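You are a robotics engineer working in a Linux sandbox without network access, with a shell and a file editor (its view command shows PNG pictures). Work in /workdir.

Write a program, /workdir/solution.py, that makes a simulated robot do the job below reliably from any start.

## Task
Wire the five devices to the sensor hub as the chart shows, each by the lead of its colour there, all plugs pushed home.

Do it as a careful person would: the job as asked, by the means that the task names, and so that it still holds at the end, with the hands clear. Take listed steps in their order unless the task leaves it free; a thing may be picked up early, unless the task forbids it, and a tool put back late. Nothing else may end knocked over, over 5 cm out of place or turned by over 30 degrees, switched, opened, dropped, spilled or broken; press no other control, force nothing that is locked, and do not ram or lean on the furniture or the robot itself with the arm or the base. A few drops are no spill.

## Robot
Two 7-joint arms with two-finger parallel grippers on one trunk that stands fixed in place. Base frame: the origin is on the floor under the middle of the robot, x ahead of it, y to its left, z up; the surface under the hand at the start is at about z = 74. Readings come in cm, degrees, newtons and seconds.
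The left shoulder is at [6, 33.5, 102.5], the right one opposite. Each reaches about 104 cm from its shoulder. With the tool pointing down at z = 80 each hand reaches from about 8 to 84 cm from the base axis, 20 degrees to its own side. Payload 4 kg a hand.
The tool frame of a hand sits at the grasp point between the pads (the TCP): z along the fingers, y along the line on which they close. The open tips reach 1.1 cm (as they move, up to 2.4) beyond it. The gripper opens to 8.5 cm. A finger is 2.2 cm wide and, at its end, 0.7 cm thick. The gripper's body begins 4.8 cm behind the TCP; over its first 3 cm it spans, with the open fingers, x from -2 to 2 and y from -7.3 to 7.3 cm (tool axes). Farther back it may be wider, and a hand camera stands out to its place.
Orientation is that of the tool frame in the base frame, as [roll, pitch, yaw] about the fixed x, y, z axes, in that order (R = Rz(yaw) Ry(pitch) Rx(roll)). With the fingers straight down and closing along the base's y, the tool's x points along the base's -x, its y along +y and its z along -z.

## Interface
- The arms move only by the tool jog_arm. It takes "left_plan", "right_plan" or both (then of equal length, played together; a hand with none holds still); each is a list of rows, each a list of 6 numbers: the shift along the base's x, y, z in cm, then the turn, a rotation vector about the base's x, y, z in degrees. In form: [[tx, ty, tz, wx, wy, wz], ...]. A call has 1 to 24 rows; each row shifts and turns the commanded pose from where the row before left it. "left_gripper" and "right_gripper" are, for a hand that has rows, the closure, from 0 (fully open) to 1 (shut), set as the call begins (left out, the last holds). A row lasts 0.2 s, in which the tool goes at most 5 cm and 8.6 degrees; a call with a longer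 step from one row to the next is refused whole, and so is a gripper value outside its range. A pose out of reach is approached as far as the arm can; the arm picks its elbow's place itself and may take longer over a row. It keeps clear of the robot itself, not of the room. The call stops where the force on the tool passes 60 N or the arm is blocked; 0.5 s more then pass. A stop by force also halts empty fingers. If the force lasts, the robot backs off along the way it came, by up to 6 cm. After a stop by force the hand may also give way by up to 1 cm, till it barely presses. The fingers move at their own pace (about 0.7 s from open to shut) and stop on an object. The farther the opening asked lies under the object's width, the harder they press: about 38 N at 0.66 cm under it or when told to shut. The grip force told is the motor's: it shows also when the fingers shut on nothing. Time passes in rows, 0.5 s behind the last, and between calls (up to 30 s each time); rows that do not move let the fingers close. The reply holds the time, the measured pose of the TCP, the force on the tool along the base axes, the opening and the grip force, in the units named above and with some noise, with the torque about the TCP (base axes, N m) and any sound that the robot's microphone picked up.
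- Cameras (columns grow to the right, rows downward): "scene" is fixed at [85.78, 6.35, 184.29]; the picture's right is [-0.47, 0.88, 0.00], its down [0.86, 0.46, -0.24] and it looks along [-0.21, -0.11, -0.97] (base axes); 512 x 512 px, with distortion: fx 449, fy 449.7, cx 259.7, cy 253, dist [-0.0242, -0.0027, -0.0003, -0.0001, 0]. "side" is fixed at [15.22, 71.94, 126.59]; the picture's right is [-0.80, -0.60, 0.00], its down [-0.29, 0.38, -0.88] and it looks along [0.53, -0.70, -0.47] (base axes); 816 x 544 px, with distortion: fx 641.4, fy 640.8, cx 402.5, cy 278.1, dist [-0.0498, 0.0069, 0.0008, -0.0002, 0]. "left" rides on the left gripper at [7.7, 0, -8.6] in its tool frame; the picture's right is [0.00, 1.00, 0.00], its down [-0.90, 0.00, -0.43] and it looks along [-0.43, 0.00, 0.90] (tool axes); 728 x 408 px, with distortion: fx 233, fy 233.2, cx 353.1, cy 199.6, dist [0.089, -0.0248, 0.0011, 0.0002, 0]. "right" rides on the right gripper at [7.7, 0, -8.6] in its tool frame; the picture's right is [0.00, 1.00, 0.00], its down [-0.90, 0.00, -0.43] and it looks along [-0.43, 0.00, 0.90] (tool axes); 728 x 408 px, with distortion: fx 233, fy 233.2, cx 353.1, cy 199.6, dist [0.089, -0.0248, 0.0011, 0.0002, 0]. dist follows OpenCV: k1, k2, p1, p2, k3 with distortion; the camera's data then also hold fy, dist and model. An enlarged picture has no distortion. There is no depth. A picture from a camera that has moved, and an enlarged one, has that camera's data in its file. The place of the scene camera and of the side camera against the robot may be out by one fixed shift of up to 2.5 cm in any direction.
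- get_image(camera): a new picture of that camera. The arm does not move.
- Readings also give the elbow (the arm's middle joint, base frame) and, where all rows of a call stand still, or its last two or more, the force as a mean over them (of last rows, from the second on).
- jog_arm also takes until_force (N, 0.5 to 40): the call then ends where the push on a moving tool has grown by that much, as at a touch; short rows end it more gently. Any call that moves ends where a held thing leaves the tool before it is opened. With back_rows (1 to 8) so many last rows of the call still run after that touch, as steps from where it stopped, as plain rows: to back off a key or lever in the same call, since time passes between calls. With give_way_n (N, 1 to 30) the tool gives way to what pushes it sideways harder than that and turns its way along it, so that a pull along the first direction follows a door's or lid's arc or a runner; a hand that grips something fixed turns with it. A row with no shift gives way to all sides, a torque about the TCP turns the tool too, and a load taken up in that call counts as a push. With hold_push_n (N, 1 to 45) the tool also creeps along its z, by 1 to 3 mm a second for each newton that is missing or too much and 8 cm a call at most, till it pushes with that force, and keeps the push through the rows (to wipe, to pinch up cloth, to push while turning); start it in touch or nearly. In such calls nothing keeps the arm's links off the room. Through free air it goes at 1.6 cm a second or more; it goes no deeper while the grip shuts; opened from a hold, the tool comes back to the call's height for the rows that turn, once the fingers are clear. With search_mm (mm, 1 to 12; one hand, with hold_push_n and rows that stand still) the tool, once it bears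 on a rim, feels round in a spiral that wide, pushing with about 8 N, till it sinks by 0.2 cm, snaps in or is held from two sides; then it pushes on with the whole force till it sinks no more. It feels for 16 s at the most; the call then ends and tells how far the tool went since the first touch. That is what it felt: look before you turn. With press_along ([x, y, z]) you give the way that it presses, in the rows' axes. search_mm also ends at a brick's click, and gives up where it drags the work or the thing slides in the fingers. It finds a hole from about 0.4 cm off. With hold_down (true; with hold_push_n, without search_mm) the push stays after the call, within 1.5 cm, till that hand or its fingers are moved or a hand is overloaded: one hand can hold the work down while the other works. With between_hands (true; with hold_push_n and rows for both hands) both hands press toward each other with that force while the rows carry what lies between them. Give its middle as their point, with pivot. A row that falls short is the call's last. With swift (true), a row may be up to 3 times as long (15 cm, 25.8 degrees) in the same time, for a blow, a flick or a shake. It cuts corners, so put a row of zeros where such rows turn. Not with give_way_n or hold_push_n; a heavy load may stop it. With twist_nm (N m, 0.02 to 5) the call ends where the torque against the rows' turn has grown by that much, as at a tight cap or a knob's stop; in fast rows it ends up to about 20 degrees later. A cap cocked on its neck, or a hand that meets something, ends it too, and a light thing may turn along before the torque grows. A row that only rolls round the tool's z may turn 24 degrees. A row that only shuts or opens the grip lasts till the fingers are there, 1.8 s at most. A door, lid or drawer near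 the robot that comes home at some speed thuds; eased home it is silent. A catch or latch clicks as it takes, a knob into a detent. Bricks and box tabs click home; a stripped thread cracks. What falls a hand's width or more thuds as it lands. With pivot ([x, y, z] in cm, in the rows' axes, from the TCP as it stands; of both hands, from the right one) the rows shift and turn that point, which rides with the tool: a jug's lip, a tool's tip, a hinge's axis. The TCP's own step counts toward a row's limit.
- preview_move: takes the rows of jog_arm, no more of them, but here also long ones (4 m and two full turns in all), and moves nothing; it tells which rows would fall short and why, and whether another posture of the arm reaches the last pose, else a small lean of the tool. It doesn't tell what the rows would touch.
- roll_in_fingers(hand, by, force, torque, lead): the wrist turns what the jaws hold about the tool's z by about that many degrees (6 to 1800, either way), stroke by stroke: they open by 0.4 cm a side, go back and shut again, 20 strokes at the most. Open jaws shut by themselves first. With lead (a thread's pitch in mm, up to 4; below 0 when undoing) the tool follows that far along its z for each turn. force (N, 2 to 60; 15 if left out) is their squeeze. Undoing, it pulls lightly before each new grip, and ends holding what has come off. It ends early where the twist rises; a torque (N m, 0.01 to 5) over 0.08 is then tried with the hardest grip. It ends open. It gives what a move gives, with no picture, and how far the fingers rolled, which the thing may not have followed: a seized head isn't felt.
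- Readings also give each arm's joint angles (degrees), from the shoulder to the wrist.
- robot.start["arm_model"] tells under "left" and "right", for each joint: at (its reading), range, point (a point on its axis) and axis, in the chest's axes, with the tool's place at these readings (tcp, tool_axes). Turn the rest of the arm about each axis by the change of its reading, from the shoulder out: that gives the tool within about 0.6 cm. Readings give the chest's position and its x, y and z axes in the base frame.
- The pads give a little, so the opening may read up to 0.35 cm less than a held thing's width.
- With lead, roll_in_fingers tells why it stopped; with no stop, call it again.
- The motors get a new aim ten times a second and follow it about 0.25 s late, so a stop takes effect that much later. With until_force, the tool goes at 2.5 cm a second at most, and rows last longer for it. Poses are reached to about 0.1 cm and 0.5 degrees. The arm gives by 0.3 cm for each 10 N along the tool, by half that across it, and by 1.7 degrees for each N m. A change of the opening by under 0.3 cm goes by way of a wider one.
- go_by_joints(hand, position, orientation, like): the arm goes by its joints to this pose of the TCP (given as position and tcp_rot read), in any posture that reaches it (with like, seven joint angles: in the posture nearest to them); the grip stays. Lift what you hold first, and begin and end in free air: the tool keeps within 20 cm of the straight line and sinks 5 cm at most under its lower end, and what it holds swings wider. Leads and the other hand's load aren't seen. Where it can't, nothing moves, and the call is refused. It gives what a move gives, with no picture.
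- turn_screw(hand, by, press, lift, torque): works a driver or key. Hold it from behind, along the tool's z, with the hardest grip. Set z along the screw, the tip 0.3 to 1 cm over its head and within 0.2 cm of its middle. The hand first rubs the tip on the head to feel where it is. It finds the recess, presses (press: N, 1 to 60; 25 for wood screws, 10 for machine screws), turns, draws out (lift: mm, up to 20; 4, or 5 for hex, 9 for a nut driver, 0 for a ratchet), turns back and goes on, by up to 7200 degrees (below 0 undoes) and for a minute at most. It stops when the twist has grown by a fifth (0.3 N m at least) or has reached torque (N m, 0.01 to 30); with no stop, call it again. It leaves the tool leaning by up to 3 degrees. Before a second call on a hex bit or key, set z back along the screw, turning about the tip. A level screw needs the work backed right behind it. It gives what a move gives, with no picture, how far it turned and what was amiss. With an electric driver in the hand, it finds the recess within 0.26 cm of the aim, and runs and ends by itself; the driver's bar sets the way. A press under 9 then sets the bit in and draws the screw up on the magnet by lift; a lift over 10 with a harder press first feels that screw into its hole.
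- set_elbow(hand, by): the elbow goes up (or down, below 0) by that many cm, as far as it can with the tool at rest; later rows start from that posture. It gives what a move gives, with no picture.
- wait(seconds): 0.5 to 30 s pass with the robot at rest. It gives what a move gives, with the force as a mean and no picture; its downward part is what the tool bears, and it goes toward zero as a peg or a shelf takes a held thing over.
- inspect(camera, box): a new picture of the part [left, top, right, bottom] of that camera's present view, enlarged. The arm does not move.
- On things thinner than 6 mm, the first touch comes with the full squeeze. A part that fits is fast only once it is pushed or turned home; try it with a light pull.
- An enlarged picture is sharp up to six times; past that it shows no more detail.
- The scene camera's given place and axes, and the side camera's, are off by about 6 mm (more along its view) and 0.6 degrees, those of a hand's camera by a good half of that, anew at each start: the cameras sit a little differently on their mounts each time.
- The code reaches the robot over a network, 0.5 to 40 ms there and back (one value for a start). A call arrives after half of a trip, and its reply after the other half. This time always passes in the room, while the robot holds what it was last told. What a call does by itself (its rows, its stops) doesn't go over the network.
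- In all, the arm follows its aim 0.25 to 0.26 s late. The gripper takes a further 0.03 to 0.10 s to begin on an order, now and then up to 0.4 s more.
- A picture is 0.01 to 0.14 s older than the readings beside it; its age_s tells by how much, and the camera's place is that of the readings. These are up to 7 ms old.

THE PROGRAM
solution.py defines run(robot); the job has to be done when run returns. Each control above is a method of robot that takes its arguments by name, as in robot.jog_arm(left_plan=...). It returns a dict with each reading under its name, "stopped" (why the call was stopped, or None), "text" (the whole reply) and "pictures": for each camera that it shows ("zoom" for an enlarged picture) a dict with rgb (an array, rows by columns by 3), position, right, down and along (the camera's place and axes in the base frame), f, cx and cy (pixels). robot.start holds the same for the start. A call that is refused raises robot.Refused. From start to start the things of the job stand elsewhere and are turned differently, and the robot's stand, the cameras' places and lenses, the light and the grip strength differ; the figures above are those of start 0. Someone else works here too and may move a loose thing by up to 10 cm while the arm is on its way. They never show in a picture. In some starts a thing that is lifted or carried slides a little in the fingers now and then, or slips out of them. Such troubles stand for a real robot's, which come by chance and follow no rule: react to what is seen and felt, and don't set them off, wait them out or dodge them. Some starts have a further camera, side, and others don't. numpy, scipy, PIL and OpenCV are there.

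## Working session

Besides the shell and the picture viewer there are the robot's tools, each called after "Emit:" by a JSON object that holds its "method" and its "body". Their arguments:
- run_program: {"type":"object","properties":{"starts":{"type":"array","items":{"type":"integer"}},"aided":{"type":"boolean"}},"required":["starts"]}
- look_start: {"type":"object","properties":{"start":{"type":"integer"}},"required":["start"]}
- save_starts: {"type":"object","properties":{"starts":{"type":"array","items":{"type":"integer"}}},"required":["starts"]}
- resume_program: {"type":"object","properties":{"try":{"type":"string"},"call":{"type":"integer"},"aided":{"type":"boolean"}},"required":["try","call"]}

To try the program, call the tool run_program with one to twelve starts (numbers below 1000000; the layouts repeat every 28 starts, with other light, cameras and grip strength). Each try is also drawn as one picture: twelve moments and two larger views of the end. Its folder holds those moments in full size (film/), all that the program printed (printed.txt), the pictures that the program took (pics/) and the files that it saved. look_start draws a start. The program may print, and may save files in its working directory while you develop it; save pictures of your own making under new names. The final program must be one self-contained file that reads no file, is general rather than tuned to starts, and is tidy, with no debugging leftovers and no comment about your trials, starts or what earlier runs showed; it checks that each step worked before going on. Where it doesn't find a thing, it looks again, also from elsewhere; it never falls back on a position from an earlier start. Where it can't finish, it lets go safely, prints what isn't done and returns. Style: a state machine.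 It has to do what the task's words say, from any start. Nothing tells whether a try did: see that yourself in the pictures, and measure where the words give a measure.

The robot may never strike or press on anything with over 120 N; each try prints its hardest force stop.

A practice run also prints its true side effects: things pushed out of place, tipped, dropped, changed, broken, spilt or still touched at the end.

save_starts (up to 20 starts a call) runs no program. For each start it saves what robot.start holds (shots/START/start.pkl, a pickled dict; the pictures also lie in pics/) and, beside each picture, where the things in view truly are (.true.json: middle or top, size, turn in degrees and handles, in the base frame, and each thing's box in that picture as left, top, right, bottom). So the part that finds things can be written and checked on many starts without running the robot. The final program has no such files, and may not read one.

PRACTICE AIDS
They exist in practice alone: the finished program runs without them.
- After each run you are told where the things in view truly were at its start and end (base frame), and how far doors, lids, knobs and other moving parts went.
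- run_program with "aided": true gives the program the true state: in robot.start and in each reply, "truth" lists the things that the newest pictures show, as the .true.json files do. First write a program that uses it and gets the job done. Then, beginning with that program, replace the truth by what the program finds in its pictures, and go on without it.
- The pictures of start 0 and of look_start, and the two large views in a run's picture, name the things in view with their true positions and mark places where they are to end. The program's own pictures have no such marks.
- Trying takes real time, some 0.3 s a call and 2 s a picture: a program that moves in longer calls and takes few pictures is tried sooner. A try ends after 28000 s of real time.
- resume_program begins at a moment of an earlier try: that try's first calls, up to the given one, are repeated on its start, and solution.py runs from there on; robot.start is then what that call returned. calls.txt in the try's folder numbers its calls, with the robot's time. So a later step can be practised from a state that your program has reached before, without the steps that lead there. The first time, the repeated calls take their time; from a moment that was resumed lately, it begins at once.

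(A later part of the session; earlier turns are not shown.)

Emit:
{"method": "run_program", "body": {"starts": [0,1,4,12,15,16,22,27], "aided": true}}

```text
start 0: the program ran to its end; ended at 446 s after 313 calls; force stops 0; side effects: none; picture: runs/012_start0/film.png
truly, at the start (base frame, cm): grey lead middle [69.1, -31.7, 74.3]; grey plug middle [51.9, -34.2, 74.7], turned -159.0 degrees; grey plug middle [86.3, -29.2, 74.7], turned -156.0 degrees; black lead middle [76.6, -35.8, 74.3]; black plug middle [59.3, -37.5, 74.7], turned -161.0 degrees; black plug middle [93.9, -34.2, 74.7], turned -161.0 degrees; yellow lead middle [60.4, 30.2, 74.3]; yellow plug middle [43.1, 29.3, 74.7], turned -165.0 degrees; yellow plug middle [77.8, 31.1, 74.7], turned -155.0 degrees; green lead middle [64.9, -41.9, 74.3]; green plug middle [47.8, -45.4, 74.7], turned -155.0 degrees; green plug middle [81.9, -38.4, 74.7], turned -155.0 degrees; orange lead middle [71.2, 35.8, 74.3]; orange plug middle [53.9, 33.4, 74.7], turned -160.0 degrees; orange plug middle [88.4, 38.2, 74.7], turned -150.0 degrees; wiring chart middle [77.6, 4.8, 87.3], turned -90.0 degrees
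truly, at the end (base frame, cm): grey lead middle [59.5, 7.8, 85.7]; grey plug middle [62.9, 17.5, 82.0], turned 69.0 degrees; grey plug middle [52.9, -2.5, 79.8], turned -19.0 degrees; black lead middle [61.2, 5.9, 84.1]; black plug middle [62.9, 7.5, 82.0], turned 54.0 degrees; black plug middle [52.9, 5.9, 79.8], turned -19.0 degrees; yellow lead middle [59.2, -10.5, 83.6]; yellow plug middle [52.9, -10.9, 79.8], turned -80.0 degrees; yellow plug middle [62.9, -2.5, 80.6], turned -35.0 degrees; green lead middle [60.1, -2.5, 85.3]; green plug middle [52.9, 1.7, 79.9], turned 79.0 degrees; green plug middle [62.8, -12.5, 81.3], turned 4.0 degrees; orange lead middle [60.4, -15.0, 84.3]; orange plug middle [62.9, -22.5, 81.0], turned -71.0 degrees; orange plug middle [52.8, -6.7, 79.9], turned -10.0 degrees; wiring chart middle [77.6, 4.8, 87.3], turned -90.0 degrees

start 1: the program ran to its end; ended at 367 s after 263 calls; force stops 0; side effects: none; picture: runs/012_start1/film.png
truly, at the start (base frame, cm): grey lead middle [57.5, -36.5, 74.3]; grey plug middle [40.1, -36.3, 74.7], turned -169.0 degrees; grey plug middle [74.9, -36.8, 74.7], turned -166.0 degrees; black lead middle [55.6, -56.5, 74.3]; black plug middle [38.5, -60.1, 74.7], turned -155.0 degrees; black plug middle [72.6, -52.9, 74.7], turned -154.0 degrees; yellow lead middle [66.7, 23.7, 74.3]; yellow plug middle [49.4, 23.0, 74.7], turned -134.0 degrees; yellow plug middle [84.1, 24.5, 74.7], turned -125.0 degrees; green lead middle [71.4, -41.2, 74.3]; green plug middle [54.1, -42.9, 74.7], turned -161.0 degrees; green plug middle [88.8, -39.5, 74.7], turned -161.0 degrees; orange lead middle [70.4, 20.4, 74.5]; orange plug middle [56.3, 29.9, 74.8], turned -72.0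 degrees; orange plug middle [86.9, 16.8, 74.7], turned -170.0 degrees; wiring chart middle [80.2, -11.1, 87.3], turned -86.0 degrees
truly, at the end (base frame, cm): grey lead middle [54.5, 2.6, 85.8]; grey plug middle [57.8, 12.4, 82.1], turned 68.0 degrees; grey plug middle [47.9, -7.5, 79.9], turned -20.0 degrees; black lead middle [56.0, 1.0, 83.9]; black plug middle [57.9, 2.5, 82.1], turned 55.0 degrees; black plug middle [47.9, 0.8, 79.8], turned -7.0 degrees; yellow lead middle [54.0, -15.3, 83.5]; yellow plug middle [47.8, -15.9, 79.9], turned -100.0 degrees; yellow plug middle [57.9, -7.5, 80.7], turned -48.0 degrees; green lead middle [55.3, -7.6, 85.5]; green plug middle [47.9, -3.3, 79.8], turned 80.0 degrees; green plug middle [57.8, -17.5, 81.3], turned 5.0 degrees; orange lead middle [61.6, 22.4, 74.3]; orange plug middle [44.9, 27.3, 74.7], turned -175.0 degrees; orange plug middle [78.0, 16.6, 74.7], turned 179.0 degrees
SETBACK orange lying2 263 a move was stopped: stopped in row 7 (left hand): the held thing left the tool; the commanded pose is now the measured one

start 4: the program ran to its end; ended at 162 s after 119 calls; force stops 0; side effects: sw green lead a is still touched; sw green lead b is still touched; picture: runs/012_start4/film.png
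truly, at the start (base frame, cm): grey lead middle [71.4, -18.8, 74.3]; grey plug middle [54.1, -20.4, 74.7], turned -170.0 degrees; grey plug middle [88.7, -16.9, 74.7], turned -153.0 degrees; black lead middle [82.0, -29.8, 74.3]; black plug middle [65.5, -35.5, 74.7], turned -147.0 degrees; black plug middle [98.4, -24.2, 74.7], turned -145.0 degrees; yellow lead middle [77.3, 36.9, 74.3]; yellow plug middle [59.9, 37.0, 74.7], turned -168.0 degrees; yellow plug middle [94.7, 36.7, 74.7], turned -159.0 degrees; green lead middle [67.5, -29.8, 74.3]; green plug middle [50.1, -29.7, 74.7], turned -169.0 degrees; green plug middle [84.9, -30.0, 74.8], turned 1.0 degrees; orange lead middle [75.4, 43.8, 74.3]; orange plug middle [58.0, 44.0, 74.7], turned -169.0 degrees; orange plug middle [92.8, 43.5, 74.7], turned -159.0 degrees
truly, at the end (base frame, cm): grey lead middle [71.4, -18.8, 74.3]; grey plug middle [54.1, -20.4, 74.7], turned -170.0 degrees; grey plug middle [88.7, -16.9, 74.7], turned -153.0 degrees; black lead middle [81.8, -29.5, 74.3]; black plug middle [65.4, -35.4, 74.7], turned -151.0 degrees; black plug middle [98.4, -24.2, 74.7], turned -157.0 degrees; yellow lead middle [65.1, -0.3, 82.7]; yellow plug middle [57.9, -0.9, 79.9], turned -80.0 degrees; yellow plug middle [67.9, 7.5, 80.6], turned -36.0 degrees; green lead middle [64.8, 6.4, 93.9]; green plug middle [58.9, 13.2, 95.9], turned 70.0 degrees; green plug middle [67.9, -2.6, 81.6], turned 7.0 degrees; orange lead middle [75.4, 43.8, 74.3]; orange plug middle [58.0, 44.0, 74.7], turned -169.0 degrees; orange plug middle [92.8, 43.5, 74.7], turned -159.0 degrees; wiring chart middle [88.7, 9.0, 87.3], turned -81.0 degrees
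SETBACK green over 119 no snap

start 12: the program ran to its end; ended at 447 s after 320 calls; force stops 0; side effects: none; picture: runs/012_start12/film.png
truly, at the start (base frame, cm): grey lead middle [55.0, -31.8, 74.5]; grey plug middle [38.1, -28.2, 74.7], turned -168.0 degrees; grey plug middle [70.6, -38.8, 74.8], turned -39.0 degrees; black lead middle [74.9, -43.2, 74.3]; black plug middle [57.5, -42.9, 74.7], turned -167.0 degrees; black plug middle [92.3, -43.4, 74.7], turned -167.0 degrees; yellow lead middle [55.7, 27.6, 74.3]; yellow plug middle [38.6, 24.3, 74.7], turned -157.0 degrees; yellow plug middle [72.8, 30.9, 74.7], turned -147.0 degrees; green lead middle [71.2, -30.7, 74.3]; green plug middle [54.7, -36.3, 74.7], turned -141.0 degrees; green plug middle [88.1, -26.8, 74.7], turned -162.0 degrees; orange lead middle [59.9, 35.3, 74.3]; orange plug middle [42.5, 35.5, 74.7], turned -169.0 degrees; orange plug middle [77.3, 35.0, 74.7], turned -159.0 degrees; wiring chart middle [77.0, 2.7, 87.3], turned -92.0 degrees
truly, at the end (base frame, cm): grey lead middle [54.8, 7.6, 85.7]; grey plug middle [57.8, 17.4, 82.1], turned 68.0 degrees; grey plug middle [48.0, -2.5, 79.9], turned -20.0 degrees; black lead middle [56.1, 5.8, 83.8]; black plug middle [57.9, 7.5, 82.0], turned 55.0 degrees; black plug middle [47.9, 5.9, 79.8], turned -19.0 degrees; yellow lead middle [54.2, -10.5, 83.5]; yellow plug middle [47.9, -10.9, 79.9], turned -85.0 degrees; yellow plug middle [57.8, -2.5, 80.7], turned -36.0 degrees; green lead middle [55.4, -2.6, 85.2]; green plug middle [48.0, 1.7, 79.8], turned 79.0 degrees; green plug middle [57.9, -12.5, 81.2], turned 8.0 degrees; orange lead middle [55.5, -15.0, 84.2]; orange plug middle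 [57.9, -22.5, 81.1], turned -70.0 degrees; orange plug middle [47.9, -6.7, 79.8], turned -9.0 degrees; wiring chart middle [77.0, 2.7, 87.3], turned -92.0 degrees

start 15: the program ran to its end; ended at 119 s after 94 calls; force stops 0; side effects: sw green lead a is still touched; picture: runs/012_start15/film.png
truly, at the start (base frame, cm): grey lead middle [71.1, -13.4, 74.7]; grey plug middle [55.9, -6.8, 75.5], turned 97.0 degrees; grey plug middle [88.3, -13.9, 74.7], turned -166.0 degrees; black lead middle [62.6, -30.4, 74.3]; black plug middle [45.3, -32.2, 74.7], turned -161.0 degrees; black plug middle [79.9, -28.6, 74.7], turned -161.0 degrees; yellow lead middle [61.2, 42.4, 74.3]; yellow plug middle [44.4, 37.9, 74.7], turned -153.0 degrees; yellow plug middle [78.1, 46.9, 74.7], turned -143.0 degrees; green lead middle [64.9, -17.1, 74.3]; green plug middle [48.3, -22.4, 74.7], turned -157.0 degrees; green plug middle [81.5, -12.0, 74.7], turned -158.0 degrees; orange lead middle [78.9, 49.4, 74.3]; orange plug middle [61.9, 53.0, 74.7], turned -179.0 degrees; orange plug middle [96.0, 45.9, 74.7], turned -170.0 degrees
truly, at the end (base frame, cm): grey lead middle [59.7, -17.6, 74.6]; grey plug middle [49.4, -5.4, 75.5], turned -133.0 degrees; grey plug middle [75.6, -20.3, 74.7], turned -98.0 degrees; black lead middle [62.6, -30.4, 74.3]; black plug middle [45.3, -32.2, 74.7], turned -161.0 degrees; black plug middle [79.9, -28.6, 74.7], turned -161.0 degrees; yellow lead middle [59.8, 5.1, 86.3]; yellow plug middle [52.9, 4.1, 79.8], turned -81.0 degrees; yellow plug middle [62.9, 12.5, 80.6], turned -40.0 degrees; green lead middle [50.9, 15.7, 112.5]; green plug middle [47.4, 10.3, 120.5], turned 85.0 degrees; green plug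 middle [50.6, 17.8, 95.5], turned 15.0 degrees; orange lead middle [78.9, 49.4, 74.3]; orange plug middle [61.9, 53.0, 74.7], turned -179.0 degrees; orange plug middle [96.0, 45.9, 74.7], turned -170.0 degrees
SETBACK green lying2 94 a move was stopped: stopped in row 14 (right hand): the arm was blocked; the commanded pose is now the measured one

start 16: the program ran to its end; ended at 154 s after 120 calls; force stops 0; side effects: sw green lead a is still touched; sw green lead b is still touched; picture: runs/012_start16/film.png
truly, at the start (base frame, cm): grey lead middle [60.1, -21.3, 74.3]; grey plug middle [43.0, -24.5, 74.7], turned -157.0 degrees; grey plug middle [77.2, -18.2, 74.7], turned -154.0 degrees; black lead middle [60.0, -37.8, 74.3]; black plug middle [43.2, -42.3, 74.7], turned -151.0 degrees; black plug middle [76.8, -33.2, 74.7], turned -151.0 degrees; yellow lead middle [63.5, 41.4, 74.3]; yellow plug middle [46.1, 40.9, 74.7], turned -166.0 degrees; yellow plug middle [80.9, 41.9, 74.7], turned -157.0 degrees; green lead middle [62.7, -27.2, 74.3]; green plug middle [45.7, -30.9, 74.7], turned -154.0 degrees; green plug middle [79.7, -23.4, 74.7], turned -154.0 degrees; orange lead middle [73.1, 44.6, 74.3]; orange plug middle [55.8, 46.4, 74.7], turned -174.0 degrees; orange plug middle [90.4, 42.8, 74.7], turned -164.0 degrees; wiring chart middle [81.0, 12.0, 87.3], turned -77.0 degrees
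truly, at the end (base frame, cm): grey lead middle [60.1, -21.3, 74.3]; grey plug middle [43.0, -24.5, 74.7], turned -157.0 degrees; grey plug middle [77.2, -18.2, 74.7], turned -154.0 degrees; black lead middle [60.0, -37.8, 74.3]; black plug middle [43.2, -42.3, 74.7], turned -151.0 degrees; black plug middle [76.8, -33.2, 74.7], turned -151.0 degrees; yellow lead middle [55.2, -0.3, 82.9]; yellow plug middle [47.9, -0.9, 79.9], turned -80.0 degrees; yellow plug middle [57.9, 7.5, 80.7], turned -37.0 degrees; green lead middle [54.3, 6.5, 93.6]; green plug middle [48.7, 13.4, 95.6], turned 75.0 degrees; green plug middle [57.7, -2.6, 81.5], turned 5.0 degrees; orange lead middle [73.1, 44.6, 74.3]; orange plug middle [55.8, 46.4, 74.7], turned -178.0 degrees; orange plug middle [90.4, 42.8, 74.7], turned -170.0 degrees; wiring chart middle [81.0, 12.0, 87.3], turned -77.0 degrees
SETBACK green over 120 no snap

start 22: the program ran to its end; ended at 142 s after 117 calls; force stops 0; side effects: sw green lead a is still touched; sw green lead b is still touched; picture: runs/012_start22/film.png
truly, at the start (base frame, cm): grey lead middle [67.4, -33.2, 74.5]; grey plug middle [50.1, -34.4, 74.7], turned -71.0 degrees; grey plug middle [84.7, -32.4, 74.7], turned 128.0 degrees; black lead middle [84.8, -42.9, 74.3]; black plug middle [67.5, -44.6, 74.7], turned -161.0 degrees; black plug middle [102.1, -41.2, 74.7], turned -161.0 degrees; yellow lead middle [78.3, 27.6, 74.3]; yellow plug middle [60.9, 29.3, 74.7], turned -173.0 degrees; yellow plug middle [95.6, 25.9, 74.7], turned -164.0 degrees; green lead middle [65.7, -34.3, 74.3]; green plug middle [49.4, -28.2, 74.7], turned -167.0 degrees; green plug middle [82.2, -39.3, 74.7], turned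 -126.0 degrees; orange lead middle [78.0, 31.7, 74.3]; orange plug middle [60.7, 33.5, 74.7], turned -174.0 degrees; orange plug middle [95.3, 29.9, 74.7], turned -164.0 degrees
truly, at the end (base frame, cm): grey lead middle [62.7, -32.9, 74.3]; grey plug middle [45.4, -34.7, 74.7], turned -166.0 degrees; grey plug middle [80.1, -32.5, 74.7], turned -177.0 degrees; black lead middle [84.8, -42.9, 74.3]; black plug middle [67.5, -44.6, 74.7], turned -161.0 degrees; black plug middle [102.1, -41.2, 74.7], turned -161.0 degrees; yellow lead middle [65.2, -10.2, 82.7]; yellow plug middle [57.9, -10.9, 80.0], turned -80.0 degrees; yellow plug middle [67.9, -2.5, 80.6], turned -37.0 degrees; green lead middle [64.8, -3.3, 93.7]; green plug middle [58.7, 3.3, 95.5], turned 70.0 degrees; green plug middle [67.9, -12.5, 81.6], turned 4.0 degrees; orange lead middle [78.0, 31.8, 74.3]; orange plug middle [60.7, 33.7, 74.7], turned 174.0 degrees; orange plug middle [95.3, 29.9, 74.7], turned -168.0 degrees; wiring chart middle [86.7, -3.3, 87.3], turned -80.0 degrees
SETBACK green over 117 no snap

start 27: the program ran to its end; ended at 108 s after 94 calls; force stops 0; side effects: none; picture: runs/012_start27/film.png
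truly, at the start (base frame, cm): grey lead middle [53.6, -16.9, 74.4]; grey plug middle [36.3, -16.0, 74.7], turned -108.0 degrees; grey plug middle [70.6, -19.2, 74.8], turned -14.0 degrees; black lead middle [55.2, -30.4, 74.3]; black plug middle [37.8, -31.3, 74.7], turned -164.0 degrees; black plug middle [72.6, -29.6, 74.7], turned -164.0 degrees; yellow lead middle [54.3, 44.9, 74.3]; yellow plug middle [36.9, 45.1, 74.7], turned -169.0 degrees; yellow plug middle [71.7, 44.6, 74.7], turned -159.0 degrees; green lead middle [64.2, -16.8, 74.4]; green plug middle [46.9, -14.7, 74.8], turned -4.0 degrees; green plug middle [81.4, -19.2, 74.7], turned -118.0 degrees; orange lead middle [64.0, 49.4, 74.3]; orange plug middle [46.7, 47.3, 74.7], turned -161.0 degrees; orange plug middle [81.3, 51.5, 74.7], turned -151.0 degrees; wiring chart middle [75.6, 9.3, 87.3], turned -82.0 degrees
truly, at the end (base frame, cm): grey lead middle [53.6, -16.8, 74.4]; grey plug middle [36.3, -16.0, 74.7], turned -111.0 degrees; grey plug middle [70.7, -19.2, 74.8], turned -27.0 degrees; black lead middle [55.2, -30.4, 74.3]; black plug middle [37.8, -31.3, 74.7], turned -164.0 degrees; black plug middle [72.6, -29.6, 74.7], turned -164.0 degrees; yellow lead middle [49.6, 5.0, 86.6]; yellow plug middle [42.8, 4.1, 79.8], turned -81.0 degrees; yellow plug middle [52.9, 12.5, 80.6], turned -36.0 degrees; green lead middle [64.3, -16.8, 74.4]; green plug middle [47.0, -14.9, 74.8], turned 3.0 degrees; green plug middle [81.5, -19.2, 74.7], turned 172.0 degrees; orange lead middle [63.9, 49.5, 74.3]; orange plug middle [46.6, 47.4, 74.7], turned -177.0 degrees; orange plug middle [81.2, 51.5, 74.7], turned -157.0 degrees; wiring chart middle [75.6, 9.3, 87.3], turned -82.0 degrees
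SETBACK green lying2 94 a move was stopped: stopped in row 3 (right hand): the held thing left the tool; the commanded pose is now the measured one
```

View /workdir/runs/012_start0/film.png

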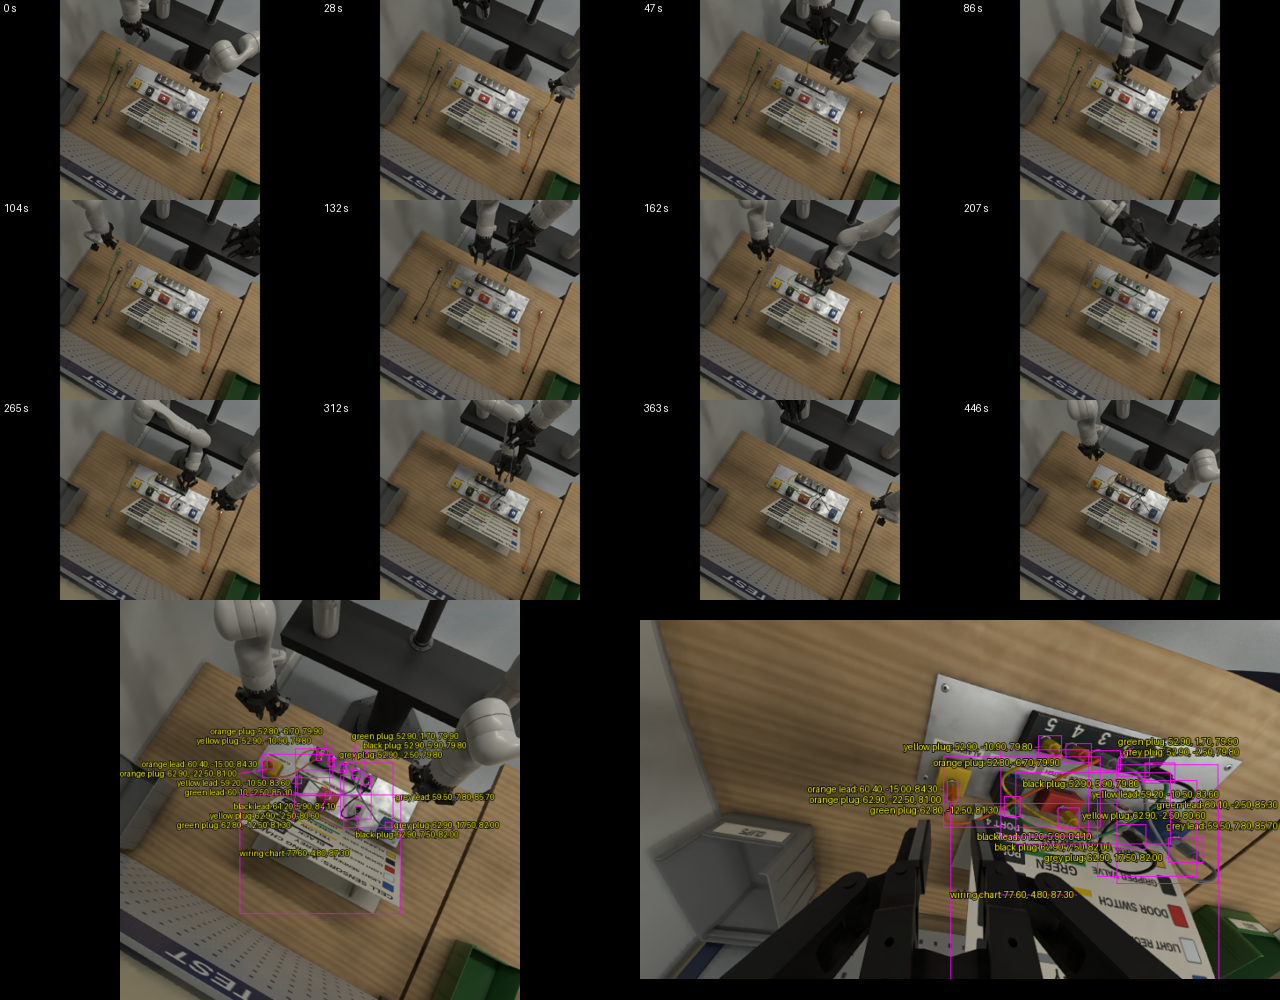

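```bash
cd /workdir && for k in 4 16 22; do echo == $k; tail -16 runs/012_start$k/log.txt | cut -c1-330; done
```

```text
== 4
    true hang [52.8 11.5 95.1] 3 5.0 rear [52.9 11.5 97.7] off [-0.7   3.51 -0.7 ]
108 jog 140.4 (332) R [52.15, 11.14, 97.41] op 5.06 q [11, 55, -80, 90, 89, 72, 101] ey -27 F [0, -1, 1] 
    true cage [52.8 11.5 95.1] 3 5.0 rear [52.9 11.5 97.7] off [0. 0. 0.]
110 jog 142.0 (336) R [52.16, 11.14, 97.41] op 1.55 q [11, 55, -80, 90, 89, 72, 101] ey -27 F [0, 0, 0] 
111 jog 143.7 (341) L [52.88, 16.01, 105.0] op 1.48 q [-28, 12, -59, 110, 33, 33, 144] ey 38 F [0, -1, -1] R [52.94, -4.07, 100.95] op 1.55 q [-11, 48, -89, 104, 84, 73, 97] ey -40 F [0, 0, 0] 
112 jog 145.0 (345) L [58.2, 13.45, 98.35] op 1.48 q [-13, 24, -46, 108, 50, 26, 135] ey 37 F [-1, 0, 0] R [66.1, -3.45, 98.24] op 1.55 q [-14, 64, -91, 86, 87, 65, 138] ey -43 F [0, 0, -1] 
113 jog 146.3 (350) R [67.26, -2.98, 87.14] op 1.55 q [-14, 73, -83, 90, 99, 58, 131] ey -44 F [-1, 0, 0] 
    true held [68.  -2.5 84.8] 2 6.0 rear [68.  -2.4 87.4] off [ 0.04  0.01 -0.2 ]
    tip [ 2.3  -0.03  4.67] theta 36.6
115 jog 147.3 (355) R [67.15, -2.99, 85.24] op 1.55 q [-14, 74, -82, 92, 102, 56, 128] ey -44 F [0, 0, 0] 
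116 jog 148.1 (357) R [67.27, -3.08, 85.15] op 1.55 q [-14, 74, -81, 93, 103, 55, 128] ey -44 F [0, 0, 1] 
    true over [68.  -2.5 82.9] 0 6.0 rear [68.  -2.5 85.5] off [0.04 0.01 0.1 ]
118 jog 160.1 (391) R [67.15, -3.21, 83.96] op 1.55 q [-16, 74, -79, 94, 104, 50, 126] ey -45 F [0, 0, -1] ['the right tool went since the first touch: [-0.15, -0.18, -1.12]', 'stopped in row 4 (right hand): it sank and bears again, or is held from two sides; the commanded pose is now the measured one']
119 jog 162.3 (396) R [67.1, -3.2, 83.85] op 1.55 q [-16, 74, -78, 95, 106, 50, 125] ey -45 F [-5, -5, 19] 
    depth [-0.02  0.03 -0.93]
SETBACK no snap
== 16
108 jog 134.4 (291) R [52.17, 11.34, 97.25] op 4.97 q [12, 56, -81, 90, 90, 73, 101] ey -27 F [0, 0, 0] 
    true cage [52.9 11.6 95.1] 1 9.0 rear [52.9 11.6 97.7] off [0. 0. 0.]
110 jog 135.6 (294) R [52.19, 11.36, 97.26] op 1.63 q [12, 56, -80, 90, 90, 73, 101] ey -27 F [0, -1, 1] 
111 jog 137.1 (298) L [52.8, 15.8, 105.15] op 1.47 q [-28, 12, -59, 109, 33, 34, 145] ey 37 F [0, 0, 0] R [53.05, -3.99, 101.04] op 1.63 q [-11, 48, -90, 104, 84, 73, 97] ey -40 F [0, -1, 0] 
112 set 138.0 (300) L [52.84, 15.79, 105.15] op 1.47 q [-27, 12, -59, 109, 33, 34, 145] ey 38 F [0, 1, -1] 
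113 jog 139.2 (303) L [48.04, 13.55, 98.15] op 1.47 q [-6, 11, -42, 123, 51, 23, 118] ey 34 F [0, 0, 0] R [55.89, -3.66, 98.24] op 1.63 q [-18, 58, -93, 104, 87, 64, 122] ey -45 F [0, 1, -1] 
114 jog 140.6 (308) R [57.22, -2.74, 87.28] op 1.63 q [-14, 67, -82, 108, 103, 59, 112] ey -44 F [0, 0, 0] 
    true held [57.9 -2.3 85.1] 1 18.0 rear [57.9 -2.3 87.7] off [-0.06  0.21  0.1 ]
    tip [ 2.19 -0.02  4.55] theta 34.9
116 jog 141.6 (312) R [57.14, -2.99, 84.95] op 1.63 q [-14, 69, -80, 109, 106, 58, 110] ey -43 F [0, 0, 0] 
117 jog 142.3 (315) R [57.43, -3.02, 84.92] op 1.63 q [-14, 69, -80, 110, 107, 58, 109] ey -44 F [0, 0, 1] 
    true over [58.  -2.6 82.8] 1 18.0 rear [58.1 -2.6 85.4] off [ 0.04 -0.09  0.  ]
119 jog 152.1 (342) R [57.08, -3.18, 83.7] op 1.48 q [-15, 69, -78, 112, 112, 56, 105] ey -44 F [1, 1, 0] ['the right tool went since the first touch: [-0.34, -0.21, -0.47]', 'stopped in row 4 (right hand): it sank and bears again, or is held from two sides; the commanded pose is now the measured one']
120 jog 154.3 (347) R [57.0, -3.11, 83.55] op 1.48 q [-14, 69, -77, 113, 114, 56, 103] ey -44 F [-4, -3, 20] 
    depth [-0.1  -0.02 -1.09]
SETBACK no snap
== 22
    true hang [52.5  4.5 95.1] 3 8.0 rear [52.6  4.5 97.7] off [-1.    3.51 -0.7 ]
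106 jog 128.8 (292) R [51.89, 4.43, 97.25] op 5.07 q [0, 53, -84, 101, 89, 69, 100] ey -34 F [1, 0, 0] 
    true cage [52.5  4.5 95.1] 3 8.0 rear [52.6  4.5 97.7] off [0. 0. 0.]
108 jog 130.2 (296) R [51.9, 4.41, 97.29] op 1.51 q [0, 53, -84, 101, 89, 69, 100] ey -34 F [1, 1, -1] 
109 jog 131.7 (300) L [52.96, 8.97, 105.12] op 1.49 q [-13, 18, -59, 104, 48, 42, 124] ey 37 F [0, 0, -1] R [53.0, -11.15, 101.15] op 1.51 q [-25, 47, -95, 111, 83, 69, 102] ey -47 F [0, 0, 1] 
110 jog 133.3 (304) L [58.04, 3.55, 98.08] op 1.49 q [0, 32, -49, 100, 63, 38, 117] ey 33 F [1, 0, -1] R [65.82, -13.39, 98.04] op 1.51 q [-28, 65, -96, 92, 85, 65, 145] ey -52 F [0, -1, 0] 
111 jog 134.7 (308) R [67.25, -13.1, 87.11] op 1.51 q [-28, 75, -87, 97, 97, 57, 139] ey -52 F [1, 0, 0] 
    true held [ 67.6 -12.9  84.9] 2 3.0 rear [ 67.7 -12.8  87.5] off [-0.36 -0.39 -0.1 ]
    tip [ 2.68 -0.04  4.24] theta 38.3
113 jog 135.7 (313) R [67.59, -12.83, 85.06] op 1.51 q [-28, 77, -85, 100, 104, 53, 134] ey -54 F [0, 0, 0] 
114 jog 136.4 (315) R [67.66, -12.75, 85.05] op 1.51 q [-28, 77, -85, 100, 104, 53, 134] ey -53 F [0, 0, 0] 
    true over [ 68.1 -12.4  82.9] 1 3.0 rear [ 68.1 -12.5  85.5] off [0.14 0.11 0.1 ]
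116 jog 140.0 (326) R [67.49, -12.8, 83.87] op 1.51 q [-28, 77, -83, 100, 105, 52, 134] ey -53 F [1, 0, 0] ['the right tool went since the first touch: [-0.07, -0.01, -0.67]', 'stopped in row 4 (right hand): it sank and bears again, or is held from two sides; the commanded pose is now the measured one']
117 jog 142.1 (330) R [67.47, -12.78, 83.76] op 1.51 q [-28, 77, -83, 100, 106, 52, 133] ey -53 F [-5, -3, 18] 
    depth [-0.03 -0.   -0.92]
SETBACK no snap
```

```bash
cd /workdir && for k in 0 1 12 4 16 22 15 27; do echo == $k; grep -E "=====|first touch|depth|heard|tip \[" runs/012_start$k/log.txt | sed -E 's/q \[[^]]*\] ey [-0-9]+//; s/the commanded pose is now the measured one//; s/it sank and bears again, or is held from two sides/SANK/; s/the (left|right) tool went since the first touch//; s/stopped in row . \((left|right) hand\)//' | cut -c1-200 | tr '\n' '|' | sed 's/|    tip/\n    tip/g; s/|=====/\n=====/g'; echo; done
```

```text
== 0
===== yellow
    tip [ 2.39 -0.06  4.32] theta 36.7|58 jog 70.0 (194) L [62.21, -2.06, 82.67] op 1.72  F [2, 0, -2] [': [-0.1, 0.08, -0.63]', 'heard: snap', ': SANK; ']|    depth [-0.13  0.02 -1.31]
    tip [2.62 0.02 4.83] theta 36.8|70 jog 86.0 (228) R [51.99, -11.01, 82.37] op 1.48  F [0, 0, 0] [': [-0.12, 0.02, -0.81]', 'heard: snap', ': SANK; ']|    depth [-0.07  0.   -1.35]
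===== green
    tip [1.91 0.02 4.51] theta 33.5|115 jog 153.9 (376) R [61.87, -13.18, 83.24] op 1.47  F [1, 0, 1] [': [-0.36, -0.17, -0.63]', 'heard: snap', ': SANK; ']|    depth [-0.04  0.01 -1.19]
    tip [2.53 0.04 5.01] theta 34.9|128 jog 177.7 (427) L [52.06, 1.95, 82.6] op 1.53  F [1, -1, 0] [': [-0.06, 0.09, -0.57]', 'heard: snap', ': SANK; ']|    depth [-0.09  0.02 -1.25]
===== black
    tip [ 2.41 -0.02  4.85] theta 34.7|173 jog 241.4 (593) L [62.27, 8.07, 84.62] op 1.47  F [0, 0, 0] [': [-0.02, 0.16, -0.63]', 'heard: snap', ': SANK; ']|    depth [-0.02 -0.05 -1.22]
    tip [2.04 0.03 4.74] theta 35.1|186 jog 265.2 (661) R [51.78, 5.65, 82.02] op 1.53  F [0, 0, -1] [': [-0.3, -0.08, -0.66]', 'heard: snap', ': SANK; ']|    depth [ 0.02 -0.03 -1.29]
===== grey
    tip [2.45 0.01 4.84] theta 35.1|232 jog 324.2 (779) L [62.15, 17.8, 84.75] op 1.48  F [0, 0, 1] [': [-0.09, 0.06, -0.94]', ': SANK; ']|233 jog 326.3 (784) L [62.11, 17.76, 84.55] op 1.48  F [-6, 3, 20] ['heard: snap']|    depth [-0.01 -0.03 -1.3 ]
    tip [ 2.54 -0.04  4.27] theta 42.3|246 jog 342.2 (823) R [51.68, -2.82, 82.33] op 1.50  F [1, 0, 0] [': [-0.3, -0.2, -0.76]', ': SANK; ']|247 jog 344.4 (828) R [51.69, -2.76, 81.88] op 1.50  F [-5, -5, 19] ['heard: snap']|    depth [-0.15  0.   -1.25]
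===== orange
    tip [2.49 0.05 4.69] theta 34.8|293 jog 412.8 (982) R [62.27, -22.68, 83.44] op 1.48  F [1, 0, 0] [': [-0.06, 0.05, -0.61]', 'heard: snap', ': SANK; ']|    depth [-0.03 -0.   -1.32]
    tip [2.07 0.06 4.29] theta 35.1|306 jog 439.0 (1039) L [52.03, -6.56, 81.85] op 1.73  F [2, -1, 0] [': [-0.13, 0.02, -0.52]', 'heard: snap', ': SANK; ']|    depth [-0.14  0.03 -1.15]|
== 1
===== yellow
    tip [ 3.81 -0.04  3.54] theta 39.9|60 jog 85.5 (196) L [58.3, -7.74, 83.0] op 1.63  F [-1, 0, 2] [': [-0.17, 0.17, -0.74]', 'heard: snap', ': SANK; ']|    depth [-0.34  0.19 -1.24]
    tip [ 2.39 -0.02  4.9 ] theta 35.0|72 jog 103.9 (235) R [46.97, -15.72, 82.46] op 1.48  F [2, 1, 0] [': [-0.11, 0.01, -0.58]', 'heard: snap', ': SANK; ']|    depth [-0.05 -0.01 -1.2 ]
===== green
    tip [2.14 0.02 4.53] theta 36.8|117 jog 166.0 (365) R [56.93, -18.07, 83.39] op 1.52  F [0, 1, -1] [': [-0.13, 0.06, -0.59]', 'heard: snap', ': SANK; ']|    depth [-0.09 -0.04 -1.2 ]
    tip [ 2.51 -0.    4.62] theta 35.2|129 jog 177.6 (395) L [47.3, -3.2, 82.63] op 1.47  F [1, 0, -1] [': [-0.09, 0.05, -0.72]', ': SANK; ']|130 jog 179.8 (400) L [47.27, -3.19, 82.25] op 1.47  F [-6, 5, 20] ['heard: snap']|    depth [-0.04  0.02 -1.26]
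===== black
    tip [ 2.57 -0.    4.77] theta 34.9|175 jog 240.9 (544) L [57.41, 2.86, 84.71] op 1.45  F [0, 0, 1] [': [0.01, 0.02, -0.68]', 'heard: snap', ': SANK; ']|    depth [-0.05 -0.   -1.17]
    tip [2.17 0.03 4.34] theta 35.2|187 jog 262.2 (606) R [47.19, 0.68, 81.85] op 1.62  F [1, 1, -1] [': [-0.05, -0.07, -0.59]', 'heard: snap', ': SANK; ']|    depth [-0.02 -0.03 -1.24]
===== grey
    tip [2.4  0.05 4.75] theta 34.8|232 jog 325.0 (728) L [57.19, 12.8, 84.6] op 1.46  F [0, 0, 0] [': [-0.07, 0.06, -0.53]', 'heard: snap', ': SANK; ']|    depth [ 0.05 -0.   -1.15]
    tip [ 2.12 -0.03  4.52] theta 37.2|244 jog 341.7 (763) R [46.81, -7.68, 81.9] op 1.51  F [0, 0, 0] [': [-0.09, 0.03, -0.53]', 'heard: snap', ': SANK; ']|    depth [-0.03 -0.02 -1.26]
===== orange|
== 12
===== yellow
    tip [ 2.25 -0.01  4.32] theta 36.6|60 jog 84.6 (206) L [57.17, -2.03, 82.59] op 1.73  F [0, -2, 0] [': [-0.09, 0.04, -0.58]', 'heard: snap', ': SANK; ']|    depth [-0.06  0.   -1.3 ]
    tip [ 2.33 -0.05  4.97] theta 34.8|73 jog 102.9 (244) R [47.01, -10.98, 82.5] op 1.49  F [0, -1, 0] [': [0.0, 0.04, -0.55]', 'heard: snap', ': SANK; ']|    depth [-0.03 -0.01 -1.21]
===== green
    tip [2.06 0.   4.37] theta 34.8|119 jog 170.1 (385) R [57.23, -12.99, 83.5] op 1.52  F [0, 1, 2] [': [-0.11, -0.06, -0.23]', ': SANK; ']|120 jog 172.3 (391) R [57.23, -13.02, 83.11] op 1.52  F [-3, -3, 20] ['heard: snap']|    depth [ 0.07  0.04 -1.33]
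    tip [2.56 0.   4.82] theta 34.8|134 jog 195.0 (446) L [47.37, 1.84, 82.39] op 1.49  F [1, 0, 1] [': [0.03, 0.06, -0.59]', 'heard: snap', ': SANK; ']|    depth [ 0.05 -0.02 -1.33]
===== black
    tip [2.46 0.   4.77] theta 35.0|180 jog 254.4 (598) L [57.35, 7.9, 84.98] op 1.47  F [0, 0, 0] [': [-0.1, -0.02, -0.71]', ': SANK; ']|181 jog 256.6 (602) L [57.3, 7.91, 84.56] op 1.47  F [-6, 3, 19] ['heard: snap']|    depth [ 0.    0.01 -1.25]
    tip [2.51 0.01 4.39] theta 35.1|193 jog 275.5 (660) R [47.46, 5.79, 82.0] op 1.48  F [0, 0, 0] [': [-0.08, -0.04, -0.79]', 'heard: snap', ': SANK; ']|    depth [ 0.02  0.02 -1.32]
===== grey
    tip [2.39 0.01 4.77] theta 35.1|239 jog 340.1 (795) L [57.15, 17.77, 84.57] op 1.49  F [1, -1, -1] [': [-0.03, 0.0, -0.72]', 'heard: snap', ': SANK; ']|    depth [-0.   -0.01 -1.2 ]
    tip [ 2.15 -0.04  4.49] theta 34.8|253 jog 360.0 (839) R [47.01, -2.63, 82.04] op 1.49  F [0, 1, -1] [': [-0.13, 0.04, -0.72]', 'heard: snap', ': SANK; ']|    depth [-0.03 -0.02 -1.16]
===== orange
    tip [ 2.35 -0.03  4.8 ] theta 34.8|299 jog 425.6 (983) R [57.06, -22.75, 83.58] op 1.52  F [1, 0, 1] [': [-0.12, 0.05, -0.58]', 'heard: snap', ': SANK; ']|    depth [-0.03 -0.01 -1.18]
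    tip [2.31 0.05 4.29] theta 37.5|312 jog 439.1 (1011) L [47.09, -6.61, 82.25] op 1.75  F [1, 0, 1] [': [-0.11, 0.04, -0.7]', ': SANK; ']|313 jog 441.2 (1014) L [47.06, -6.6, 81.85] op 1.75  F [-5, 5, 20] ['heard: snap']|    depth [-0.08  0.   -1.25]|
== 4
===== yellow
    tip [ 2.21 -0.    4.49] theta 35.1|59 jog 73.9 (203) L [67.22, 7.91, 82.76] op 1.70  F [0, -2, -1] [': [-0.09, 0.06, -0.6]', 'heard: snap', ': SANK; ']|    depth [-0.03 -0.02 -1.27]
    tip [ 2.35 -0.04  4.96] theta 34.9|71 jog 90.5 (239) R [57.0, -0.98, 82.49] op 1.47  F [1, 1, 0] [': [-0.09, 0.05, -0.53]', 'heard: snap', ': SANK; ']|    depth [ 0.02  0.03 -1.21]
===== green
    tip [ 2.3  -0.03  4.67] theta 36.6|118 jog 160.1 (391) R [67.15, -3.21, 83.96] op 1.55  F [0, 0, -1] [': [-0.15, -0.18, -1.12]', ': SANK; ']|    depth [-0.02  0.03 -0.93]|
== 16
===== yellow
    tip [2.26 0.05 4.2 ] theta 36.1|60 jog 67.9 (170) L [57.31, 7.96, 82.64] op 1.71  F [0, 0, 0] [': [-0.06, 0.09, -0.73]', 'heard: snap', ': SANK; ']|    depth [-0.12  0.03 -1.18]
    tip [2.31 0.   4.74] theta 35.0|72 jog 87.7 (210) R [47.22, -0.97, 82.37] op 1.52  F [0, 0, 1] [': [0.07, 0.1, -0.49]', 'heard: snap', ': SANK; ']|    depth [ 0.05  0.04 -1.14]
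===== green
    tip [ 2.19 -0.02  4.55] theta 34.9|119 jog 152.1 (342) R [57.08, -3.18, 83.7] op 1.48  F [1, 1, 0] [': [-0.34, -0.21, -0.47]', ': SANK; ']|    depth [-0.1  -0.02 -1.09]|
== 22
===== yellow
    tip [2.21 0.03 4.28] theta 36.4|58 jog 57.6 (158) L [67.3, -2.09, 82.99] op 1.73  F [0, 0, 0] [': [-0.06, 0.05, -0.71]', ': SANK; ']|59 jog 59.8 (163) L [67.29, -2.04, 82.58] op 1.73  F [-8, 6, 20] ['heard: snap']|    depth [-0.01 -0.02 -1.26]
    tip [2.45 0.02 4.8 ] theta 35.2|71 jog 79.7 (205) R [57.12, -10.97, 82.5] op 1.49  F [1, -1, 0] [': [-0.08, 0.07, -0.48]', 'heard: snap', ': SANK; ']|    depth [ 0.01 -0.01 -1.13]
===== green
    tip [ 2.68 -0.04  4.24] theta 38.3|116 jog 140.0 (326) R [67.49, -12.8, 83.87] op 1.51  F [1, 0, 0] [': [-0.07, -0.01, -0.67]', ': SANK; ']|    depth [-0.03 -0.   -0.92]|
== 15
===== yellow
    tip [1.8  0.03 4.31] theta 36.4|60 jog 66.2 (169) L [61.96, 13.16, 82.34] op 1.72  F [1, -1, -2] [': [-0.02, 0.07, -0.78]', 'heard: snap', ': SANK; ']|    depth [-0.07 -0.04 -1.28]
    tip [ 2.49 -0.    4.8 ] theta 35.1|72 jog 85.4 (207) R [52.11, 3.99, 82.32] op 1.49  F [1, -1, 0] [': [-0.07, 0.06, -0.65]', 'heard: snap', ': SANK; ']|    depth [-0.07 -0.02 -1.33]
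===== green|
== 27
===== yellow
    tip [2.37 0.01 4.25] theta 36.9|60 jog 62.3 (183) L [52.38, 12.88, 83.03] op 1.72  F [1, 0, 0] [': [-0.09, 0.08, -0.7]', ': SANK; ']|61 jog 64.4 (187) L [52.32, 12.89, 82.61] op 1.72  F [-4, 2, 19] ['heard: snap']|    depth [-0.07  0.03 -1.31]
    tip [ 2.5  -0.07  4.81] theta 35.0|74 jog 82.3 (228) R [41.95, 4.09, 82.76] op 1.48  F [0, 1, -1] [': [-0.43, 0.04, -0.81]', ': SANK; ']|75 jog 84.4 (232) R [41.98, 4.08, 82.35] op 1.48  F [-5, -5, 20] ['heard: snap']|    depth [-0.06  0.01 -1.3 ]
===== green|
```

```bash
cd /workdir && for k in 1 15 27; do echo == $k; tail -13 runs/012_start$k/log.txt | cut -c1-330; done; head -5 runs/012_start4/calls.txt
```

```text
== 1
249 jog 346.9 (770) L [50.98, 14.57, 101.32] op 2.55 q [-16, 40, -72, 84, 42, 80, 139] ey 41 F [0, 0, 0] R [51.2, -29.59, 101.39] op 2.56 q [-40, 54, -98, 90, 57, 93, 141] ey -56 F [-1, 1, 1] 
===== orange
252 go_ 356.1 (781) L [51.04, 28.54, 101.35] op 2.55 q [-28, 30, -53, 85, 24, 77, -27] ey 43 F [0, 0, 0] 
253 go_ 359.7 (784) R [47.13, -19.93, 127.49] op 2.56 q [-46, 17, -75, 61, 4, 92, 158] ey -42 F [0, 0, 1] 
    true scene [48.4 32.8 74.7] 90 127.0 rear [50.1 30.8 74.7] off [30.44  4.31  0.4 ]
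256 jog 361.6 (788) L [47.3, 30.99, 85.48] op 3.19 q [-34, 43, -58, 108, 44, 56, 5] ey 49 F [1, 0, 0] 
    true lying [48.4 32.8 74.7] 90 127.0 rear [50.1 30.8 74.7] off [0. 0. 0.]
259 jog 362.6 (792) L [47.43, 33.93, 79.55] op 3.19 q [-34, 48, -52, 110, 51, 49, 5] ey 51 F [0, 0, 0] 
    true lying2 [48.4 32.8 74.7] 90 127.0 rear [50.1 30.8 74.7] off [0. 0. 0.]
261 jog 363.7 (794) L [47.17, 34.14, 76.36] op 3.19 q [-33, 51, -48, 112, 56, 44, 1] ey 51 F [-1, 0, 1] 
262 jog 364.8 (796) L [47.16, 34.12, 76.43] op 1.76 q [-33, 51, -48, 112, 56, 44, 1] ey 51 F [-1, 0, 1] 
263 jog 366.9 (799) L [50.34, 30.46, 97.57] op 0.00 q [-36, 37, -65, 91, 34, 74, 15] ey 48 F [0, 0, 0] ['stopped in row 7 (left hand): the held thing left the tool; the commanded pose is now the measured one']
SETBACK a move was stopped: stopped in row 7 (left hand): the held thing left the tool; the commanded pose is now the measured one
== 15
81 go_ 102.5 (227) L [47.07, 24.96, 127.46] op 2.61 q [-52, 15, -70, 61, -2, 95, 167] ey 42 F [0, 0, 0] 
    true scene [ 48.3 -22.4  74.7] 90 -157.0 rear [ 50.8 -21.6  74.7] off [25.34  1.11  0.4 ]
84 jog 104.8 (232) R [46.83, -19.78, 85.85] op 3.16 q [-5, 34, -34, 105, 25, 48, -24] ey -36 F [0, 0, 0] 
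    true lying [ 48.3 -22.4  74.7] 90 -157.0 rear [ 50.8 -21.6  74.7] off [0. 0. 0.]
87 jog 105.8 (235) R [46.82, -23.0, 79.32] op 3.16 q [-6, 40, -29, 110, 30, 38, -24] ey -36 F [-1, 1, 0] 
    true lying2 [ 48.3 -22.4  74.7] 90 -157.0 rear [ 50.8 -21.6  74.7] off [0. 0. 0.]
89 jog 106.8 (238) R [46.66, -22.89, 76.43] op 3.16 q [-4, 43, -26, 111, 32, 33, -26] ey -35 F [0, 1, 0] 
90 jog 107.9 (239) R [46.74, -22.99, 76.47] op 1.73 q [-4, 43, -26, 111, 32, 33, -26] ey -36 F [0, 0, 0] 
91 jog 110.6 (245) R [51.18, -21.46, 98.39] op 1.73 q [-10, 29, -37, 86, 18, 71, -12] ey -37 F [0, 0, 0] 
92 jog 113.5 (254) R [49.98, -17.48, 119.02] op 1.73 q [-17, 22, -40, 60, -4, 95, -21] ey -38 F [0, 0, 0] 
93 set 114.8 (257) R [49.98, -17.46, 119.02] op 1.73 q [-16, 22, -38, 60, -5, 95, -21] ey -38 F [0, 0, 0] 
94 jog 118.9 (263) R [46.62, 8.23, 119.76] op 1.73 q [-26, 30, -69, 94, -42, 37, 62] ey -43 F [0, 0, 0] ['the right upper arm leant on something, up to 65 N', 'hardest press of base, trunk or arm so far: 61 N', 'stops so far: 1', 'stopped in row 14 (right hand): the arm was blocked; the commanded pose is now the measured one']
SETBACK a move was stopped: stopped in row 14 (right hand): the arm was blocked; the commanded pose is now the measured one
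== 27
80 jog 90.4 (240) L [45.96, 34.5, 101.26] op 2.60 q [-56, 40, -90, 99, 42, 79, 155] ey 55 F [0, 1, 0] R [45.95, -9.55, 101.1] op 2.62 q [-12, 41, -79, 88, 44, 81, 126] ey -40 F [0, 0, 1] 
===== green
83 go_ 98.9 (248) R [45.98, -23.55, 101.21] op 2.62 q [-12, 19, -34, 93, 11, 71, -24] ey -36 F [-1, 0, 0] 
84 go_ 102.0 (251) L [47.06, 24.92, 127.47] op 2.60 q [-53, 16, -71, 61, -1, 95, 166] ey 42 F [-1, 0, 0] 
    true scene [ 46.9 -14.7  74.8] 89 -4.0 rear [ 49.5 -14.9  74.8] off [33.94  8.81  0.5 ]
87 jog 103.9 (256) R [45.04, -11.31, 85.81] op 3.20 q [10, 35, -28, 101, 21, 49, -52] ey -30 F [0, 0, -1] 
    true lying [ 46.9 -14.7  74.8] 89 -4.0 rear [ 49.5 -14.9  74.8] off [0. 0. 0.]
90 jog 104.9 (259) R [45.34, -14.59, 79.67] op 3.20 q [8, 40, -24, 107, 25, 38, -52] ey -30 F [-1, 0, 0] 
    true lying2 [ 46.9 -14.7  74.8] 89 -4.0 rear [ 49.5 -14.9  74.8] off [0. 0. 0.]
92 jog 106.1 (262) R [45.26, -14.47, 77.04] op 3.27 q [9, 43, -24, 108, 29, 34, -55] ey -29 F [-4, 2, 12] 
93 jog 107.3 (264) R [45.39, -14.35, 77.22] op 1.43 q [9, 43, -24, 108, 28, 35, -55] ey -29 F [-3, 3, 17] 
94 jog 108.4 (266) R [46.34, -14.8, 80.73] op 0.00 q [7, 39, -26, 105, 25, 41, -51] ey -30 F [0, 0, 0] ['stopped in row 3 (right hand): the held thing left the tool; the commanded pose is now the measured one']
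SETBACK a move was stopped: stopped in row 3 (right hand): the held thing left the tool; the commanded pose is now the measured one
1 1.9 s jog_arm
2 1.9 s get_image
3 1.9 s inspect
4 2.0 s get_image
5 2.0 s inspect
```

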